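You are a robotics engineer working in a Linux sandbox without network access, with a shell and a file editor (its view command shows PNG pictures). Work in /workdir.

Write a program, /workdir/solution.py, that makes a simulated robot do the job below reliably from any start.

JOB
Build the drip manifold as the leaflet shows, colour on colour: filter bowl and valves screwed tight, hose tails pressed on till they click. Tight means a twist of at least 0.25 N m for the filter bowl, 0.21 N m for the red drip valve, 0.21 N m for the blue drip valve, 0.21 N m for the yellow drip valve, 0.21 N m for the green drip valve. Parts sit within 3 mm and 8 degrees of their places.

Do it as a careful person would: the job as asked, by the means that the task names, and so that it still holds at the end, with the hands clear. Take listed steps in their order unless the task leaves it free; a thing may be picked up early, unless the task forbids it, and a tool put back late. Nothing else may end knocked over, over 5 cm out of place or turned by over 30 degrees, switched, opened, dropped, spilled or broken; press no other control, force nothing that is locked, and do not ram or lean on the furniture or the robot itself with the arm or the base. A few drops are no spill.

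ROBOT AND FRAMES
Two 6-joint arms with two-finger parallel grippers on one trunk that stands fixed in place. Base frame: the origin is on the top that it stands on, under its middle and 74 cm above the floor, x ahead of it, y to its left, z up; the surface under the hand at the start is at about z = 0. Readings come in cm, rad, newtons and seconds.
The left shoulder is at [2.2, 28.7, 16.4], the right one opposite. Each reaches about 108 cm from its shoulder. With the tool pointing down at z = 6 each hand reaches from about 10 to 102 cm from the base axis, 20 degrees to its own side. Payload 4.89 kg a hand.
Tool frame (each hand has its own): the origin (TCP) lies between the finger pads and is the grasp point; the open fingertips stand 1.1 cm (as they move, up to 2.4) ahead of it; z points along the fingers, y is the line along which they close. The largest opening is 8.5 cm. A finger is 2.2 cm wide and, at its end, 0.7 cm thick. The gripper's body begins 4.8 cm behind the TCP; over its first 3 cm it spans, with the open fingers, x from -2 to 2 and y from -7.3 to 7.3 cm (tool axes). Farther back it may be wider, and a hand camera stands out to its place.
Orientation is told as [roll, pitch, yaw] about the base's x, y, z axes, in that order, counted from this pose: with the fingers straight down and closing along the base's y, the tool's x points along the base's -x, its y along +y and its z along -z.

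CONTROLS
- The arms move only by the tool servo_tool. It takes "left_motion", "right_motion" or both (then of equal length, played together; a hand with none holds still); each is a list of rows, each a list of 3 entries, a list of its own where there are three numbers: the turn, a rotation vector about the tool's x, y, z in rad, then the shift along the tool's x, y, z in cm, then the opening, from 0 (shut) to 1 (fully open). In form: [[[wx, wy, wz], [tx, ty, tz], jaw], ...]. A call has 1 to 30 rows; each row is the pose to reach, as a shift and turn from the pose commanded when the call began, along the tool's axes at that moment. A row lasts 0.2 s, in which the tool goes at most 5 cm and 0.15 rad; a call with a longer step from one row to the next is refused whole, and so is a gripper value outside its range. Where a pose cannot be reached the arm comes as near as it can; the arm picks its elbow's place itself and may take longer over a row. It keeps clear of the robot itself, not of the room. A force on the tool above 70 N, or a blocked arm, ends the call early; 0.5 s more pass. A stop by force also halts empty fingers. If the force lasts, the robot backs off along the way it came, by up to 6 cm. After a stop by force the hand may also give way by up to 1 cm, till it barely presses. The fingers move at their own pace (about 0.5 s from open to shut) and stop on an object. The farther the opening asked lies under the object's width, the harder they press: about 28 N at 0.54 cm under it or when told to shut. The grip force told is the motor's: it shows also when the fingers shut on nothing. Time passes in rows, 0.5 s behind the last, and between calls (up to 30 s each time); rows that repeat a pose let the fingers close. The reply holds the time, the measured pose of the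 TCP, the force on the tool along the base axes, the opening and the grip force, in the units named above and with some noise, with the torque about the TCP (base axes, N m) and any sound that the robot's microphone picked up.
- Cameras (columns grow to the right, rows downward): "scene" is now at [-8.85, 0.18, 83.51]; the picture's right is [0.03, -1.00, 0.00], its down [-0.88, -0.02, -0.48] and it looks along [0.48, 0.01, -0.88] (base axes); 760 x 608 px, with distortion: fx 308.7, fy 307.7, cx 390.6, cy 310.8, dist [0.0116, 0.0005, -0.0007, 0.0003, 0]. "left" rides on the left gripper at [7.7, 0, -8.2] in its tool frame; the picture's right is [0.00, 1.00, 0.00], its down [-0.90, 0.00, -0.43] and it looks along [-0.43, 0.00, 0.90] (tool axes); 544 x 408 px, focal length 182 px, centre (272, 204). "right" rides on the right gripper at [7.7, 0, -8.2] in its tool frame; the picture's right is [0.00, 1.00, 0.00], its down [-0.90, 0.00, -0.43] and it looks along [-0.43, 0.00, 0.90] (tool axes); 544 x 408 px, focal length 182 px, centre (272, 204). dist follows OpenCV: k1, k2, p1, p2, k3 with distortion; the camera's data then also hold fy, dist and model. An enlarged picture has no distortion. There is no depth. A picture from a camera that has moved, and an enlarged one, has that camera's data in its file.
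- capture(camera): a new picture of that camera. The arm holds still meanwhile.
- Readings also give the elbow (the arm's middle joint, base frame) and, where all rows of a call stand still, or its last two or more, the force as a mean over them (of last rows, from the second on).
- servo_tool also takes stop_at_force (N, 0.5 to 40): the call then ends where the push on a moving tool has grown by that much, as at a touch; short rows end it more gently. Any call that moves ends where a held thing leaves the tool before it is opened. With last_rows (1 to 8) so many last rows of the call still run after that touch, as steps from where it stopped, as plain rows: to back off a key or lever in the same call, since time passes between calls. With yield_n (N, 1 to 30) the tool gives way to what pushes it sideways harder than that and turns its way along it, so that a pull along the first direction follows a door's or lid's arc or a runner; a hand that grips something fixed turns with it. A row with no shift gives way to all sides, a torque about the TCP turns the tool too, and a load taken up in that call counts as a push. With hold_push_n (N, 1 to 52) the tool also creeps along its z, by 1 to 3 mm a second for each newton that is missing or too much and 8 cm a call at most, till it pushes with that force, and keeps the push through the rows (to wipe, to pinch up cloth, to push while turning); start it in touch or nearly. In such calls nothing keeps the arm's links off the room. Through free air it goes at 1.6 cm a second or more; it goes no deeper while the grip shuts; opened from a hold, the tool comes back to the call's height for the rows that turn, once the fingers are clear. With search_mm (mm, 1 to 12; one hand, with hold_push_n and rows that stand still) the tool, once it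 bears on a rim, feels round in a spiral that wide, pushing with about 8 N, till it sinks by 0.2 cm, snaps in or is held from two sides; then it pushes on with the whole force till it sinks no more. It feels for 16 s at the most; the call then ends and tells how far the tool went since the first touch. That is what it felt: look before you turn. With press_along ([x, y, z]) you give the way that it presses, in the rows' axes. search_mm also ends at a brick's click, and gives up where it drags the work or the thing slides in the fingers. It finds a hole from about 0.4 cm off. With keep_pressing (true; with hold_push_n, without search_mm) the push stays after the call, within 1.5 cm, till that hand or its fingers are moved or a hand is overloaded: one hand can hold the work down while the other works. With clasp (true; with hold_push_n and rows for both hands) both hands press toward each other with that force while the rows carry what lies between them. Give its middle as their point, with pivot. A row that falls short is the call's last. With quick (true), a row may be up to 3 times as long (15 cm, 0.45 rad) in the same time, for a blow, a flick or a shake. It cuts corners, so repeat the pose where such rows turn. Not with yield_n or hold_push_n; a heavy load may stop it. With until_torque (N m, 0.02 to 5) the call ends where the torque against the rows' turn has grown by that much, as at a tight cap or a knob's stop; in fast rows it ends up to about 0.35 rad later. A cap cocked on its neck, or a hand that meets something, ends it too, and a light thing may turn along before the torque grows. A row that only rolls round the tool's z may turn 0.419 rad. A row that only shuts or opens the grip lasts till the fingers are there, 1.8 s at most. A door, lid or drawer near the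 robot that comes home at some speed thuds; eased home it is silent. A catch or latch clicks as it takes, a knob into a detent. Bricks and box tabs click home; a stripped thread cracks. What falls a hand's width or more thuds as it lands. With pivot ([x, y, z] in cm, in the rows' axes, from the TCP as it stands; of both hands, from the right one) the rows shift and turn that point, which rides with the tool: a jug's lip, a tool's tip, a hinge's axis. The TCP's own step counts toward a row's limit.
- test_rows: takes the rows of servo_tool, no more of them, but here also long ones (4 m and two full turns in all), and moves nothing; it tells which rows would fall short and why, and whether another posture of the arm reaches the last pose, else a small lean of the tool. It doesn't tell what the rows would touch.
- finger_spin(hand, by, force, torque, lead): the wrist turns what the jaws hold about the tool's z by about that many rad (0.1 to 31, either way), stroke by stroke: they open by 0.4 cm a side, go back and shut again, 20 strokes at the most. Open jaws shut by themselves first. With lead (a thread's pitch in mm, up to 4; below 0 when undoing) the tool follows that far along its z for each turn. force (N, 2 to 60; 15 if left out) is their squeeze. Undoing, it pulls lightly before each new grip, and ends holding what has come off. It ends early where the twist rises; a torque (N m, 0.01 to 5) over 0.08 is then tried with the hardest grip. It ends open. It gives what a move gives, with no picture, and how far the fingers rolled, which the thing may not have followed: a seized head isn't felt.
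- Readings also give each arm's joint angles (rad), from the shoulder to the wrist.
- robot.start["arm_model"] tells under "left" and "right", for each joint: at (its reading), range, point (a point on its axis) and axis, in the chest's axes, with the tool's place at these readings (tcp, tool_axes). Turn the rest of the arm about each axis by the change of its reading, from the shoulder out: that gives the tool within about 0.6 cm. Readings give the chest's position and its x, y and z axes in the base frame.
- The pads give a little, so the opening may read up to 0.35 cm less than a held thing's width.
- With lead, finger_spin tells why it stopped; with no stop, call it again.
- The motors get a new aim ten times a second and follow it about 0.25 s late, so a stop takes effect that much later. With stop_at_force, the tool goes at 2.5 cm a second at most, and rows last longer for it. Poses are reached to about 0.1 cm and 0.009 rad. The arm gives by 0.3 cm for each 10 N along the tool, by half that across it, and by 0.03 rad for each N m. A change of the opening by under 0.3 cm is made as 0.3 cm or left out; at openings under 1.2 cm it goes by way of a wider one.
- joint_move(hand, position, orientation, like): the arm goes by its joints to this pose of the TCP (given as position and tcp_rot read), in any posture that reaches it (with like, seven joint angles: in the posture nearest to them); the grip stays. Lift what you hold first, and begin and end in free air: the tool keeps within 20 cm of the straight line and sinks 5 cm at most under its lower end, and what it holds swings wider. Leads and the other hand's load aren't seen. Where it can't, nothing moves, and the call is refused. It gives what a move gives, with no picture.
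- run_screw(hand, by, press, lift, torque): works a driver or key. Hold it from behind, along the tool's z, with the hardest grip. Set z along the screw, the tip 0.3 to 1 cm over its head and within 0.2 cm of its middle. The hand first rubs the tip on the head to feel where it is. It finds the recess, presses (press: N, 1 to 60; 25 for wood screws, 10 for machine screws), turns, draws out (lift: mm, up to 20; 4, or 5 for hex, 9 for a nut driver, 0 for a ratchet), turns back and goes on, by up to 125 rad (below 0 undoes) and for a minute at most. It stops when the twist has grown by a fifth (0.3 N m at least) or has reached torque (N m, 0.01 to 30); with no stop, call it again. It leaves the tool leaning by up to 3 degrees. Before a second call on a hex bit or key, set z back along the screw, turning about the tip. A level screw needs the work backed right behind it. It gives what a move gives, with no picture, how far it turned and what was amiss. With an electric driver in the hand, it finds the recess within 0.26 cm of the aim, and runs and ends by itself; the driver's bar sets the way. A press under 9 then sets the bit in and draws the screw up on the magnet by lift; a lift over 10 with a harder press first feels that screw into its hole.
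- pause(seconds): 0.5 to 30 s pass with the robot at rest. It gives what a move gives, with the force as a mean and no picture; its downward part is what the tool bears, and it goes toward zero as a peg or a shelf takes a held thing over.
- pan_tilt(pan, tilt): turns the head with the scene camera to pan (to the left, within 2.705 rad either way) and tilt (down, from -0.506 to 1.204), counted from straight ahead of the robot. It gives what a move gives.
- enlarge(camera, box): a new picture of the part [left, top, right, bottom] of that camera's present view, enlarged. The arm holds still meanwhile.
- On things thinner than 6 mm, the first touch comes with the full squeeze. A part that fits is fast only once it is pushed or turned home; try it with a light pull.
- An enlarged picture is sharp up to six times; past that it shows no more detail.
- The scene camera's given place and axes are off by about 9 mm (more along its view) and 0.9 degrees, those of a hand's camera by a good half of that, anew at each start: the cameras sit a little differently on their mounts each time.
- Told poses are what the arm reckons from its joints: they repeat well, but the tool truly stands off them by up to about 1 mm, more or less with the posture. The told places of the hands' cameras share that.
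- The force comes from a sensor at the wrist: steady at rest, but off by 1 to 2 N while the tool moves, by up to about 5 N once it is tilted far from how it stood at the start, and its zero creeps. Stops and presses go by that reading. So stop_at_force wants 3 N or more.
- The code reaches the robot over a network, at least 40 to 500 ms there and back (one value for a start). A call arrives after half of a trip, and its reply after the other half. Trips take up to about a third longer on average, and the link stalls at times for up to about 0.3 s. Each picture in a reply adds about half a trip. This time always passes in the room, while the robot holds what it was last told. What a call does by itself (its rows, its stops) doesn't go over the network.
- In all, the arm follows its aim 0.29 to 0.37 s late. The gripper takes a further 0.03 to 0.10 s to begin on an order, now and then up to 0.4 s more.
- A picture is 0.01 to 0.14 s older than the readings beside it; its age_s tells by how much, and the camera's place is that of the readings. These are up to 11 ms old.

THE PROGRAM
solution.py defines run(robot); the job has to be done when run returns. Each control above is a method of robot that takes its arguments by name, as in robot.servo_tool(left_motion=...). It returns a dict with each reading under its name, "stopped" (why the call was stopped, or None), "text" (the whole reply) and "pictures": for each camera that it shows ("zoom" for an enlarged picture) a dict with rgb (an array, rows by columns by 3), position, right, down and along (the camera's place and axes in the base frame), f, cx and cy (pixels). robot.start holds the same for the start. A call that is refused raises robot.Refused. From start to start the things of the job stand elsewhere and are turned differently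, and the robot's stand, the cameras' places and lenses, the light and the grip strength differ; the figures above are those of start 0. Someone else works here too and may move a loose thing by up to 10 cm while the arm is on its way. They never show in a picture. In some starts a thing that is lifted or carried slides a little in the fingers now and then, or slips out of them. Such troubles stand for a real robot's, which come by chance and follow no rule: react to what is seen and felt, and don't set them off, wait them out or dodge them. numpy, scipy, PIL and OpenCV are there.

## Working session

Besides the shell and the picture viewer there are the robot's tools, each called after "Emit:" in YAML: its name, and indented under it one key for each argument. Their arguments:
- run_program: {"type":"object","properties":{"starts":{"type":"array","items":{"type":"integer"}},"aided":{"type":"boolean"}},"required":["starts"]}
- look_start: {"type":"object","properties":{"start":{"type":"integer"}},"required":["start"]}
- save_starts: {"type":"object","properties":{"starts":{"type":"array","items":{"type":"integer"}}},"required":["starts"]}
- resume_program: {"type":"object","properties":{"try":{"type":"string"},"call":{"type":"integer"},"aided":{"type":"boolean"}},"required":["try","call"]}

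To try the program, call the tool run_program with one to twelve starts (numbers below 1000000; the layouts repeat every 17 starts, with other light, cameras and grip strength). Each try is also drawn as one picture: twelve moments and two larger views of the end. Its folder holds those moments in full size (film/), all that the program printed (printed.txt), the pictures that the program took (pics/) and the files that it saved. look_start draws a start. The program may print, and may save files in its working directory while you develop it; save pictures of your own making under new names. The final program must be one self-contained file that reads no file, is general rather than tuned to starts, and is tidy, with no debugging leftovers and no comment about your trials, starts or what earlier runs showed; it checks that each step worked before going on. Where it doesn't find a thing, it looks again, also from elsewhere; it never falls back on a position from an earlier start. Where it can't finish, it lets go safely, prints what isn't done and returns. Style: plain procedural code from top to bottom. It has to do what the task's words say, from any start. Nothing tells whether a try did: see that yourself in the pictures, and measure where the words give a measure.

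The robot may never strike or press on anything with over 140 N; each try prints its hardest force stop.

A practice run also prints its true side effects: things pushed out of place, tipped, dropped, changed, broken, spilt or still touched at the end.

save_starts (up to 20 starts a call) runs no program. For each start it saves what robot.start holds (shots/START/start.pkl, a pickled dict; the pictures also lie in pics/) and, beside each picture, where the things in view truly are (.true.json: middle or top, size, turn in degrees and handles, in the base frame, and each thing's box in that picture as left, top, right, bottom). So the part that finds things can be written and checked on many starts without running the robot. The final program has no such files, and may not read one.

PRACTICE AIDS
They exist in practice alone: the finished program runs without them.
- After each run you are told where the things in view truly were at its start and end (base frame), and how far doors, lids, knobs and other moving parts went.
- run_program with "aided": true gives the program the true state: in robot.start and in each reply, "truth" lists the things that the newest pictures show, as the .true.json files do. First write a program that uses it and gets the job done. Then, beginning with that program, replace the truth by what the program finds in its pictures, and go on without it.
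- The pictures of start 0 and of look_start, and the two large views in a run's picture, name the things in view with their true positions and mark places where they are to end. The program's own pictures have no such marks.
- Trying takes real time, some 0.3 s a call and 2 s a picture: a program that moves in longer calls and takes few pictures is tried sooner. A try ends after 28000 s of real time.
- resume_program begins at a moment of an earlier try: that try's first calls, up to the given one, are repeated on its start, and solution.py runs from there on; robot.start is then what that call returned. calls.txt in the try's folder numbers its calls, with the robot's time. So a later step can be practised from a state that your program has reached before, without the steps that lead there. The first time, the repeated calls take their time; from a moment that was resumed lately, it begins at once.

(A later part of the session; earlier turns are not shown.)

```bash
cd /workdir; diff <(cat solution.py) /tmp/solution_v39.py && echo same; cat dev/t53.py; cat dev/t52.py; cat src/b_edges.py
```

```text
same
# pixel data set: raw colours of the faces of correctly placed parts
from t52 import *
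import re
from multiprocessing import Pool
G=pickle.load(open('/tmp/grey.pkl','rb'))
start=pickle.load(open('/workdir/shots/0/start.pkl','rb'))
def rec(v,part):
    points,paints,areas=surface(part,v['eye']); raw=cv2.GaussianBlur(np.float32(v['raw']),(0,0),0.8)
    return dict(edge=edge_support(v,*outline(part,v['eye'])),rgb=sample(raw,project(v,points)),paints=paints,w=areas*in_picture(v,points))
def work(k):
    run,s=k; d=f'/workdir/runs/{run}_start{s}'; rows=[]
    if run>='037':
        r=f'{run}_start{s}'; ns=sorted(int(os.path.basename(f).split('_')[0]) for f in glob.glob(d+'/pics/*_zoom.png')); begin(SimpleNamespace(start=start))
        for h,j in (('left',12),('right',15)):
            W=[make_view(pic(r,n),np.zeros(6)) for n in ns[j:j+3]]
            b=detect_board(W[-1:],[]) or state.board
            if not b: return []
            state.board,state.fixes[h],sup=calibrate(b,W); state.gains[h]=white_balance(state.board,W)
        H=['right']*6+['left']*6; V=[make_view(pic(r,n),state.fixes[h],state.gains[h]) for n,h in zip(ns,H)]
        state.leaflet=detect_leaflet(V); state.loose=[dict(solid(k_,c,-50*UP,np.eye(3)),likeness=0) for k_,c,_ in steps()]
        if not state.leaflet: print(k,'NOLEAF'); return []
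        take_stock(V); print(k,state.gains['left'].round(2),state.gains['right'].round(2),[(p['colour'][0]+p['kind'][:2],round(p['likeness'],2)) for p in state.loose if p['likeness']<0.72],flush=True)
        pickle.dump({a:b for a,b in vars(state).items() if a not in('robot','readings')},open(d+'/survey.pkl','wb'))
        for p in state.loose:
            if p['likeness']: rows.append(('survey',name_of(p),k,0,[dict(rec(v,p),g=state.gains[h]) for v,h in zip(V,H) if in_picture(v,middle(p))]))
        if s==334:
            for n,o in ((560,[28.833,-8.187,6.606]),(564,[28.818,-8.194,6.636])):
                rows.append(('place',('valve','green'),k,n,[dict(rec(make_view(pic(r,n),state.fixes['right']),solid('valve','green',o,np.eye(3))),g=state.gains['right'])]))
        return rows
    PL=pickle.load(open(d+'/pics.pkl','rb')); P={p['n']:i for i,p in enumerate(PL)}; lib.paint_maps,keep=(lambda rgb:None),lib.paint_maps
    def R(p,part):
        v=make_view(dict(p,rgb=cv2.imdecode(p['rgb'],1)),p['fix']); v['free']=blanked(v,v['free'],[to_world(p['tool'],grid(*x)) for x in finger_boxes(p['gap'])])
        return dict(rec(v,part),g=np.clip(136/G[k][p['cam']],.7,1.45))
    for l in open(d+'/log.txt'):
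        m=re.search(r'\[(\d+) .*\] SEEN_ON_PLACE (\w+) (\w+) mid \[(.*?)\] tilt (\S+) like (\S+)',l)
        if not m or float(m[5])>3 or float(m[6])<0.45: continue
        p=PL[P[int(m[1])]]; part=solid(m[3],m[2],np.array(m[4].split(),float)-UP*SHAPES[m[3]]['height']/2,np.eye(3))
        part['beside']=[o for o in fittings(p['board']) if np.linalg.norm(o['origin'][:2]-part['origin'][:2])<1]
        rows.append(('place',name_of(part),k,p['n'],[R(p,part)]))
    for i,p in enumerate(PL):
        if 'look_at<reach_round' in p['tag'] and 'inspect' in PL[i-1]['tag']:
            part=min(p['loose'],key=lambda q:np.linalg.norm(middle(q)-backed(p['tool'],-10)['origin']))
            rows.append(('inspect',name_of(part),k,p['n'],[R(q,part) for q in PL[i-2:i]]))
            anew=fit(part,outline,[make_view(dict(p,rgb=cv2.imdecode(p['rgb'],1)),p['fix'])],[0.4,0.4,0.03,1e-3,1e-3,1e-3],(0.4,0.2,0.1),middle(part))
            rows.append(('last',name_of(part),k,p['n'],[R(p,anew)]))
    lib.paint_maps=keep
    return rows
if __name__=='__main__':
    ks=[k for k in G if k[0]>='030']+[(os.path.basename(d)[:3],int(d.split('start')[1])) for d in sorted(glob.glob('/workdir/runs/03[79]_*')+glob.glob('/workdir/runs/040_*'))]
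    with Pool(2) as pool: R=sum(pool.map(work,ks,1),[])
    pickle.dump(R,open('/tmp/pix.pkl','wb')); print(len(R))
from lib import *
import lib, json, os
def pic(run,n):
    f=f'/workdir/runs/{run}/pics/{n:03d}_zoom'; return dict(json.load(open(f+'.json')),rgb=cv2.imread(f+'.png')[...,::-1])
def parts(view,part):
    points, paints, areas = surface(part, view["eye"]); out={'edge':round(edge_support(view, *outline(part, view["eye"])),2)}
    for paint in set(paints) & set(view["paint"]):
        face = points[paints == paint]; shown = areas[paints == paint] * in_picture(view, face)
        suits = np.maximum(paint_at(view, paint, face), paint_at(view, IN_SHADE.get(paint, paint), face) / 3)
        out[str(paint)]=(round(float((suits @ shown + 0.15) / (shown.sum() + 0.2)),2),np.median(sample(view['rgb'],project(view,face)),0).round())
    return out
if __name__=='__main__':
    run='040_start334'
    ns=sorted(int(os.path.basename(f).split('_')[0]) for f in glob.glob(f'/workdir/runs/{run}/pics/*_zoom.png'))
    start=pickle.load(open('/workdir/shots/0/start.pkl','rb')); begin(SimpleNamespace(start=start))
    for h,k in (('left',12),('right',15)):
        W=[make_view(pic(run,n),np.zeros(6)) for n in ns[k:k+3]]
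        state.board,state.fixes[h],sup=calibrate(detect_board(W[-1:],[]) or state.board,W); state.gains[h]=white_balance(state.board,W); print(sup,state.fixes[h],state.gains[h])
    state.board['mounted']=steps()[:7]; step=steps()[7]
    lib.command=lambda *a,**k:None
    for group,hh in (((520,521),7.1),((559,560),6.6),((563,564),6.6)):
        it=iter(group); V=[]
        def lk(*a): V.append(make_view(pic(run,next(it)),state.fixes['right'],state.gains['right'])); return V[-1]
        lib.look=lib.look_at=lk
        p=seen_on_place(step,hh); print(state.board['origin'],np.degrees(np.arctan2(state.board['axes'][1,0],state.board['axes'][0,0])),edge_support(V[0],*board_outline(state.board,V[0]['eye'])),p['origin'],p['likeness'],parts(V[-1],p))
# ---------------------------------------------------------------- pictures

def ramp(values, zero, one):
    return np.clip((values - zero) / (one - zero), 0, 1)


def paint_maps(rgb):
    """For each paint, how well each pixel suits it (0 to 255)."""
    hue, saturation, value = cv2.split(cv2.cvtColor(rgb, cv2.COLOR_RGB2HSV))
    hue = (hue + 60) % 360 - 60
    maps = {}
    for paint, hues, least in (("red", (-25, -15, 14, 20), 0.38 + 0.2 * ramp(hue, 6, 15)),
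                               ("orange", (7, 12, 24, 29), 0.6),
                               ("yellow", (27, 33, 52, 60), 0.62 - 0.14 * ramp(hue, 36, 44)),
                               ("green", (52, 68, 155, 175), 0.39),
                               ("blue", (185, 205, 270, 300), 0.22 - 0.08 * ramp(hue, 222, 235))):
        maps[paint] = (ramp(hue, *hues[:2]) * ramp(hue, hues[3], hues[2])
                       * ramp(saturation - least, -0.06, 0.06) * ramp(saturation * value, 10, 20))
    maps["table"] = ramp(hue, 45, 60) * ramp(hue, 190, 170) * ramp(saturation, 0.1, 0.18) * ramp(value, 185, 160)
    not_table = 1 - maps["table"]
    pale = ramp(saturation, 0.3, 0.18) * not_table
    maps["black"] = ramp(value, 115, 65) * ramp(saturation * value, 40, 20) * not_table
    maps["grey"] = pale * ramp(value, 55, 85)
    maps["white"] = pale * ramp(value, 120, 180)
    maps["paper"] = ramp(saturation, 0.38, 0.29) * ramp(value, 85, 115) * not_table
    return {paint: np.uint8(np.round(255 * image)) for paint, image in maps.items()}


def direction_map(rgb):
    """The doubled direction across the edges, as a vector that is short where there are none."""
    dx, dy = cv2.Sobel(rgb, -1, 1, 0) / 8, cv2.Sobel(rgb, -1, 0, 1) / 8
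    xx, xy, yy = (cv2.GaussianBlur(product.sum(2), (0, 0), 1.5) for product in (dx * dx, dx * dy, dy * dy))
    return np.dstack([xx - yy, 2 * xy]) / (xx + yy + 12)[..., None]


def make_view(picture, fix, gains):
    """A picture with its camera."""
    view = dict(told_axes=np.array([picture["right"], picture["down"], picture["along"]]).T,
                told_eye=np.array(picture["position"], float), f=picture["f"],
                centre=np.array([picture["cx"], picture["cy"]]) - 0.5, raw=np.array(picture["rgb"], np.uint8))
    view["free"] = np.pad(np.ones(np.subtract(view["raw"].shape[:2], 6), np.uint8), 3)
    return balanced(corrected(view, fix), gains)


def corrected(view, fix):
    """The view with the camera's shift and turn on its mount taken into account."""
    return dict(view, eye=view["told_eye"] + view["told_axes"] @ fix[:3], axes=view["told_axes"] @ turn(fix[3:]))


def balanced(view, gains):
    """The view with its colour channels scaled by the gains, and with its maps of paints and edges."""
    rgb = cv2.GaussianBlur(np.float32(view["raw"] * gains), (0, 0), 0.8)
    return dict(view, rgb=rgb, paint=paint_maps(rgb), direction=direction_map(rgb))


def project(view, points):
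    local = (points - view["eye"]) @ view["axes"]
    return view["f"] * local[..., :2] / np.maximum(local[..., 2:], 0.1) + view["centre"]


def in_picture(view, points):
    """Which points the view shows; the gripper covers some of it."""
    return sample(view["free"], np.atleast_2d(project(view, points))).reshape(np.shape(points)[:-1]) > 0


def blanked(view, image, point_sets):
    """The image without the parts of the view that the point sets take up."""
    image = image.copy()
    for points in point_sets:
        points = points[(points - view["eye"]) @ view["axes"][:, 2] > 1]
        if len(points):
            cv2.fillConvexPoly(image, cv2.convexHull(np.int32(project(view, points))), 0)
    return image


def sample(image, pixels, border=cv2.BORDER_CONSTANT):
    """The image's values at a list or a table of pixels."""
    table = np.clip(pixels, -9999, 9999).astype(np.float32).reshape(len(pixels), -1, 2)
    values = cv2.remap(image, table, None, cv2.INTER_LINEAR, borderMode=border)
    return values.reshape(pixels.shape[:-1] + image.shape[2:])


def paint_at(view, paint, points):
    """How well the view suits the paint at the points (0 to 1)."""
    return sample(view["paint"][paint], project(view, points)) / 255


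def match_edges(view, points, tangents, reach):
    """Looks across an outline for the picture's edges, up to reach cm away.

    Returns the points in view, the directions in which they are measured, how far each
    lies off its edge and whether an edge was found at all.
    """
    shown = in_picture(view, points)
    points, tangents = points[shown], tangents[shown]
    if not len(points):
        return points, points, np.zeros(0), np.zeros(0, bool)
    normals = unit(np.cross(tangents, points - view["eye"]))
    pixels = project(view, points)
    along = unit(project(view, points + 0.01 * tangents) - pixels)
    across = np.c_[-along[:, 1], along[:, 0]]
    scale = ((project(view, points + 0.01 * normals) - pixels) * across).sum(1) / 0.01
    width = max(2.0, np.round(reach * np.median(np.abs(scale))))
    steps = np.arange(-width - 1, width + 1.1, 0.5)
    lines = pixels[:, None] + across[:, None] * steps[:, None]
    strips = sum(sample(view["rgb"], lines + k * along[:, None], cv2.BORDER_REPLICATE) for k in (-1.5, 0, 1.5)) / 3
    slopes = np.linalg.norm(strips[:, 2:] - strips[:, :-2], axis=2)
    before, here, after = slopes[:, :-2], slopes[:, 1:-1], slopes[:, 2:]
    peaks = (here >= before) & (here >= after) & (here > 4)
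    best = (peaks * np.sqrt(here) * np.exp(-(steps[2:-2] / width) ** 2)).argmax(1)
    before, here, after = (values[np.arange(len(best)), best] for values in (before, here, after))
    offsets = steps[best + 2] + np.clip(0.25 * (before - after) / np.minimum(before - 2 * here + after, -1e-6), -1, 1)
    return points, normals, -offsets / scale, peaks.any(1)


def robust_step(jacobian, errors, tolerance, gone, freedom):
    """The step that lessens the errors, outliers aside, while gone + step keeps near freedom."""
    step, stiffness = np.zeros(len(freedom)), np.asarray(freedom, float) ** -2
    for _ in range(8):
        weights = 0.1 / (tolerance ** 2 + (errors + jacobian @ step) ** 2)
        step = -np.linalg.solve(jacobian.T @ (jacobian * weights[:, None]) + np.diag(stiffness),
                                jacobian.T @ (weights * errors) + gone * stiffness)
    return step


def edge_equations(view, thing, edges_of, reach, pivot):
    """Errors of a thing's outline in a view, and how they change with its shift and turn."""
    points, normals, errors, found = match_edges(view, *edges_of(thing, view["eye"]), reach)
    return np.c_[normals, np.cross(points - pivot, normals)][found], errors[found]


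def fit(thing, edges_of, views, freedom, reaches, pivot, frame=np.eye(3)):
    """Moves a thing till its outline lies on the edges in the views.

    freedom tells how far it may shift along and turn about the axes of the frame.
    """
    gone, basis = np.zeros(6), np.kron(np.eye(2), frame)
    for reach in reaches:
        jacobians, errors = zip(*(edge_equations(view, thing, edges_of, reach, pivot) for view in views))
        step = robust_step(np.vstack(jacobians) @ basis, np.concatenate(errors), reach / 4, gone, freedom)
        thing = moved(thing, frame @ step[:3], frame @ step[3:], pivot)
        gone, pivot = gone + step, pivot + frame @ step[:3]
    return thing


def alignments(view, points, tangents, shifts):
    """For each shift and each point of an outline, how well it runs along an edge of the picture."""
    u, v = unit(project(view, points + 0.01 * tangents) - project(view, points)).T
    directions = sample(view["direction"], project(view, points + shifts[:, None]))
    return (directions * np.c_[v * v - u * u, -2 * u * v]).sum(2)


def edge_support(view, points, tangents):
    """The share of an outline, as far as it is in view, that lies on edges of the picture."""
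    if not len(points) or in_picture(view, points).sum() < 10:
        return 0.0
    aligned = alignments(view, points, tangents, np.zeros((1, 3)))[0, in_picture(view, points)]
    points, _, errors, found = match_edges(view, points, tangents, 0.2)
    tolerances = np.hypot(0.06, 1.5 * np.linalg.norm(points - view["eye"], axis=1) / view["f"])
    return float(np.mean(found * np.exp(-0.5 * (errors / tolerances) ** 2) * ramp(aligned, -0.2, 0.4)))


def calibrate(board, views):
    """Fits the board and the camera's place on its mount to views from several sides."""
    shifts = grid(span(-3, 3, 0.25), span(-3, 3, 0.25), span(-2.4, 2.4, 0.4))
    wanted = []
    for view in views:
        edges = board_outline(board, view["eye"])
        scores = np.concatenate([alignments(view, *edges, some).sum(1) for some in np.array_split(shifts, 25)])
        wanted.append(shifts[scores.argmax()])
    causes = np.vstack([np.c_[np.diag([1, 1, 0]), -view["axes"], np.zeros((3, 3))] for view in views])
    step = np.linalg.lstsq(causes, np.concatenate(wanted), rcond=None)[0]
    gone, freedom = np.zeros(9), [3, 3, 0.1, 0.6, 0.6, 0.9, 0.012, 0.012, 0.012]
    for reach in (0.8, 0.6, 0.6, 0.4, 0.4, 0.3, 0.3, 0.2, 0.2, 0.15, 0.15, 0.15):
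        gone += step
        board = moved(board, np.r_[step[:2], 0], step[2] * UP, board["origin"])
        views = [corrected(view, gone[3:]) for view in views]
        jacobians, errors = [], []
        for view in views:
            jacobian, error = edge_equations(view, board, board_outline, reach, view["eye"])
            normals, moments = jacobian[:, :3], jacobian[:, 3:]
            about_board = moments + np.cross(view["eye"] - board["origin"], normals)
            jacobians.append(np.c_[normals[:, :2], about_board[:, 2], -normals @ view["axes"], -moments @ view["axes"]])
            errors.append(error)
        step = robust_step(np.vstack(jacobians), np.concatenate(errors), reach / 4, gone, freedom)
    return board, gone[3:], min(edge_support(view, *board_outline(board, view["eye"])) for view in views)


def white_balance(board, views):
    """The gains with which the grey threads on the board show as a neutral middle grey."""
    colours = []
    for view in views:
        for points, paints, _ in (surface(one, view["eye"]) for one in fittings(board)):
            colours.append(sample(view["raw"], project(view, points))[(paints == "grey") & in_picture(view, points)])
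    return np.clip(136 / np.median(np.vstack(colours), axis=0), 0.7, 1.45)
```

```bash
cd /workdir; cat src/c_find.py
```

```text
# ---------------------------------------------------------------- finding things

FLAT = [2, 2, 1e-4, 1e-6, 1e-6, 0.1]
TABLE_X, TABLE_Y, CELL = (4, 76), (-72, 72), 0.4
RING_TILTS, TALL_TILTS = (0, 0.4, 0.8, 1.2), (0, 1.69, 0.3, 1.15, 2.2, np.pi)
# The shares of a face that must show its paint for no likeness and for full likeness.
PAINT_SHARES = {"grey": (0.2, 0.75), "orange": (0.05, 0.6), "white": (0.05, 0.5)}
# What some paints look like in deep shade; such pixels count for a third.
IN_SHADE = {"blue": "black", "grey": "black", "white": "grey"}
SURE, LIKELY, UNLIKE = 0.7, 0.5, 0.3


def from_above(view, image, z):
    """The image laid onto the level plane at height z, and the places of its cells."""
    xs, ys = np.arange(*TABLE_X, CELL), np.arange(*TABLE_Y, CELL)
    places = grid(xs, ys, [z]).reshape(len(xs), len(ys), 3)
    return sample(image, project(view, places)), places


def best_flat_pose(views, marks, yaws):
    """The pose on the table at which the marks (paints, weight, points at one height) add up most."""
    layers = []
    for paints, weight, points in marks:
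        layer = sum(from_above(view, 2 * sum(view["paint"][paint] / 255 for paint in paints) - 1, points[0][2])[0]
                    for view in views)
        layers.append((cv2.GaussianBlur(np.float32(np.clip(layer, -1, 1)), (0, 0), 1) * weight / len(points), points))
    best = (-np.inf, None, None)
    for yaw in yaws:
        axes, total = turn(yaw * UP), 0
        for layer, points in layers:
            for cells in np.round(points @ axes.T / CELL).astype(int):
                total = total + np.roll(layer, -cells[:2], (0, 1))
        if total.max() > best[0]:
            cell = np.array(np.unravel_index(total.argmax(), total.shape))
            best = (total.max(), np.r_[cell * CELL + (TABLE_X[0], TABLE_Y[0]), 0], axes)
    return best[0] / len(marks), dict(origin=best[1], axes=best[2])


def patch_points(port):
    return grid([np.mean(PATCH_X)], port[1] + np.array([-1.6, 0, 1.6]), [BOARD_TOP])


def detect_board(views, mounted):
    """The board's pose and the colours of its ports, or None."""
    marks = [(COLOURS, 1, np.vstack([patch_points(port) for port in PORTS])),
             (COLOURS, 1, np.vstack([port + circle(1.35, 6.24, 4) for port in PORTS])),
             (["white"], 0.25, np.array([GAUGE + 7.23 * UP]))]
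    guesses = [(*best_flat_pose([view], marks, np.arange(-np.pi, np.pi, np.pi / 45)), view) for view in views]
    _, board, view = max(guesses, key=lambda guess: guess[0])
    colours = [max(COLOURS, key=lambda colour: paint_at(view, colour, to_world(board, patch_points(port))).sum())
               for port in PORTS]
    board = dict(board, colours=colours, mounted=mounted)
    board = fit(board, board_outline, [view], FLAT, (0.6, 0.5, 0.4, 0.3), board["origin"])
    return board if len(set(colours)) == 4 and edge_support(view, *board_outline(board, view["eye"])) > 0.3 else None


def detect_leaflet(views):
    """The leaflet's pose, from the pale margin along its edges, or None."""
    guesses, ys = [(1.2, None)], np.linspace(-20, 20, 11)
    for paints in (["paper"], ["grey"], ["white"]):
        marks = [(paints, 1, grid([0.3], ys, [1])), (paints, -1, grid([-0.8], ys, [0]))]
        for rise in (0.07 * LEAFLET_RISE, 0.2 * LEAFLET_RISE):
            marks += [(paints, sign, rise + grid([0], [-y, y], [0])) for sign, y in ((1, 20.4), (-1, 21.8))]
        leaflet = moved(best_flat_pose(views, marks, np.arange(-0.8, 0.8, 0.025))[1], LEAFLET_FOOT * UP)
        leaflet = fit(leaflet, leaflet_outline, views, FLAT, (0.8, 0.6, 0.4, 0.3), leaflet["origin"])
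        sides = [polyline(leaflet, [(0, y, 0), (0, y, 0) + 0.3 * LEAFLET_RISE], 0.5)
                 for y in (-LEAFLET_HALF, LEAFLET_HALF)]
        guesses.append((sum(max(edge_support(view, *side) * in_picture(view, side[0]).mean() for view in views)
                            for side in sides), leaflet))
    return max(guesses, key=lambda guess: guess[0])[1]


def shift_scores(view, part, shifts):
    """For each shift of the part, how well its paints and its outline suit the view."""
    points, paints, areas = surface(part, view["eye"])
    scores = 0.2 * alignments(view, *outline(part, view["eye"]), shifts).sum(1)
    for paint in set(paints) & set(view["paint"]):
        chosen = paints == paint
        values = paint_at(view, paint, points[chosen] + shifts[:, None])
        scores += (2 * values - 1) @ areas[chosen] * (1 if paint in ("black", "grey") else 2)
    return scores


def likeness(view, part):
    """How much the view looks like the part at its pose (0 to 1)."""
    points, paints, areas = surface(part, view["eye"])
    result = edge_support(view, *outline(part, view["eye"]))
    for paint in set(paints) & set(view["paint"]):
        face = points[paints == paint]
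        shown = areas[paints == paint] * in_picture(view, face)
        suits = np.maximum(paint_at(view, paint, face), paint_at(view, IN_SHADE.get(paint, paint), face) / 3)
        result *= float(ramp((suits @ shown + 0.15) / (shown.sum() + 0.2), *PAINT_SHARES.get(paint, (0.05, 0.4))))
    return result


def rated(part, views):
    """The part with its likeness in the two views that show it best."""
    values = sorted(likeness(view, part) if in_picture(view, middle(part)) else 0 for view in views)
    return dict(part, likeness=float(np.mean(values[-2:])))


def seeds(view, kind, colour, scenery):
    """Places at which the view shows a spot of the colour, with their strengths."""
    layer, places = from_above(view, blanked(view, view["paint"][colour] * view["free"], scenery) / 255, 2)
    blur = 0.8 * SHAPES[kind]["radius"] / CELL
    spots = cv2.GaussianBlur(layer, (0, 0), blur) - cv2.GaussianBlur(layer, (0, 0), 2.5 * blur)
    peaks = (spots == cv2.dilate(spots, np.ones((7, 7), np.uint8))) & (spots > 0.02)
    return [(strength, place, view) for strength, place in zip(spots[peaks], places[peaks])]


def explain(place, view, views, kind, colour, tilt):
    """The best pose, at about that tilt, of a part that shows its colour at a place in the view."""
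    shape, sight = SHAPES[kind], (view["eye"] - place) / (view["eye"] - place)[2]
    steps = np.linspace(-1, 1, 13) * max(1.3, 0.8 * shape["radius"])
    shifts, guesses = grid(steps, steps, [0]), []
    for hinge in circle(tilt, 0, max(1, round(24 * np.sin(tilt)))):
        part = solid(kind, colour, place, turn(hinge))
        part["origin"][2] += 0.6 - skin(part)[:, 2].min()
        points, paints, areas = surface(part, view["eye"])
        if colour in paints and not (kind == "screen" and part["axes"][:, 2] @ (UP + unit(place)) < 0):
            spot = np.average(points[paints == colour], 0, areas[paints == colour])
            part = moved(part, place + sight * (spot[2] - place[2]) - spot)
            scores = shift_scores(view, part, shifts)
            guesses.append((scores.max(), moved(part, shifts[scores.argmax()])))
    best = dict(likeness=0)
    for score, part in sorted(guesses, key=lambda guess: -guess[0])[:2]:
        showing = [other for other in views if in_picture(other, middle(part))]
        if score < 0 or len(showing) < 2:
            continue
        sight = view["eye"] - middle(part)
        shifts = np.outer(np.arange(-0.8, 7.5, 0.2), sight / sight[2])
        part = moved(part, shifts[sum(np.maximum(shift_scores(other, part, shifts), 0) for other in showing).argmax()])
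        part = fit(part, outline, showing, [1, 1, 1, 0.2, 0.2, 0.2], (0.5, 0.4, 0.3, 0.25, 0.2, 0.2), middle(part))
        best = max(best, rated(part, views), key=lambda one: one["likeness"])
    return best


def refined(part, views, thorough=False):
    """A loose part fitted anew; if thorough, other tilts and places close by are tried too."""
    guesses, centre = [part], middle(part)
    if thorough:
        shifts = grid(*[span(-1.2, 1.2, 0.3)] * 3)
        for tilt in np.vstack([(0, 0, 0), (np.pi, 0, 0), circle(0.25, 0, 5)]) @ part["axes"].T:
            guess = moved(part, 0, tilt, centre)
            guesses.append(moved(guess, shifts[sum(shift_scores(view, guess, shifts) for view in views).argmax()]))
    reaches = (0.5, 0.4, 0.3, 0.2, 0.15, 0.15)
    part = max((rated(fit(guess, outline, views, [1, 1, 1, 0.2, 0.2, 0.2], reaches, centre), views)
                for guess in guesses), key=lambda one: one["likeness"])
    if part["kind"] in REVERSIBLE and part["axes"][2, 2] < -0.2:
        part = moved(part, 0, np.pi * part["axes"][:, 0], middle(part))
    if angle_between(part["axes"][:, 2], UP) > 0.3:
        return part
    upright = moved(part, 0, swing(part["axes"][:, 2], UP), middle(part))
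    upright = rated(fit(upright, outline, views, [1, 1, 1, 1e-6, 1e-6, 1e-6], reaches[2:], middle(part)), views)
    return upright if upright["likeness"] > part["likeness"] - 0.08 else part


def lever_direction(valve, views):
    """The way that the valve's lever points, from where its colour shows beside the black body."""
    def evidence(direction):
        knob = to_world(valve, np.vstack([direction * radius + np.cross(UP, direction) * aside + LEVER_Z * UP
                                          for radius in (1.45, 1.7) for aside in (-0.35, 0, 0.35)]))
        total = 0
        for view in views:
            onward = to_local(valve, knob[:, None] + unit(knob - view["eye"])[:, None] * span(0, 5, 0.1)[:, None])
            before_nut = ((np.hypot(onward[..., 0], onward[..., 1]) < 1.7) & (np.abs(onward[..., 2] - 0.9) < 1)).any(1)
            shown = in_picture(view, knob) & ~hidden(knob, view["eye"], [valve])
            total += (paint_at(view, valve["colour"], knob) - np.where(before_nut, 1, 0.4)) @ shown
        return total
    return valve["axes"] @ max(circle(1, 0, 36), key=evidence)


def overlap(a, b):
    radius = max(SHAPES[one["kind"]]["radius"] for one in (a, b))
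    return np.linalg.norm(skin(a).mean(0) - skin(b).mean(0)) < radius + 0.6


def detect_parts(views, wanted, scenery, known):
    """The poses of the wanted (kind, colour) parts that two of the views show, known solids aside."""
    found = []
    spots = {name: sorted((seed for view in views for seed in seeds(view, *name, scenery)),
                          key=lambda seed: -seed[0])[:(2 + wanted.count(name)) * len(views)] for name in wanted}
    for stage in range(len(TALL_TILTS)):
        for (kind, colour), candidates in spots.items():
            tilts = RING_TILTS if colour == "orange" else TALL_TILTS
            for _, place, view in candidates if stage < len(tilts) else ():
                sure = [part for part in found if part["likeness"] > SURE and part["colour"] == colour]
                if sum(part["kind"] == kind for part in sure) >= wanted.count((kind, colour)):
                    break
                sight = unit(view["eye"] - place)
                if any(np.linalg.norm(np.cross(middle(part) - place, sight)) < 2.6 for part in sure):
                    continue
                part = explain(place, view, views, kind, colour, tilts[stage])
                rivals = known + [other for other in found if other["likeness"] > part["likeness"]]
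                if part["likeness"] > LIKELY and can_rest(part) and not any(overlap(part, other) for other in rivals):
                    found = [other for other in found if not overlap(part, other)] + [part]
    found.sort(key=lambda part: -part["likeness"])
    return [part for name in spots
            for part in [one for one in found if (one["kind"], one["colour"]) == name][:wanted.count(name)]]


def scenery_of(board, leaflet):
    """Point sets whose colours are no loose parts."""
    sets = [to_world(board, grid(PATCH_X, port[1] + np.array([-2.6, 2.6]), [BOARD_TOP - 0.3, BOARD_TOP + 0.3]))
            for port in PORTS]
    sets += [to_world(one, SHAPES[one["kind"]]["points"] * (1.1, 1.1, 1)) for one in fittings(board)]
    if leaflet:
        ys = span(-LEAFLET_HALF, LEAFLET_HALF, 4)
        face = np.vstack([grid([0], ys, [0]) + share * LEAFLET_RISE for share in span(0, 1, 0.1)])
        sets.append(to_world(leaflet, face))
    return sets
```

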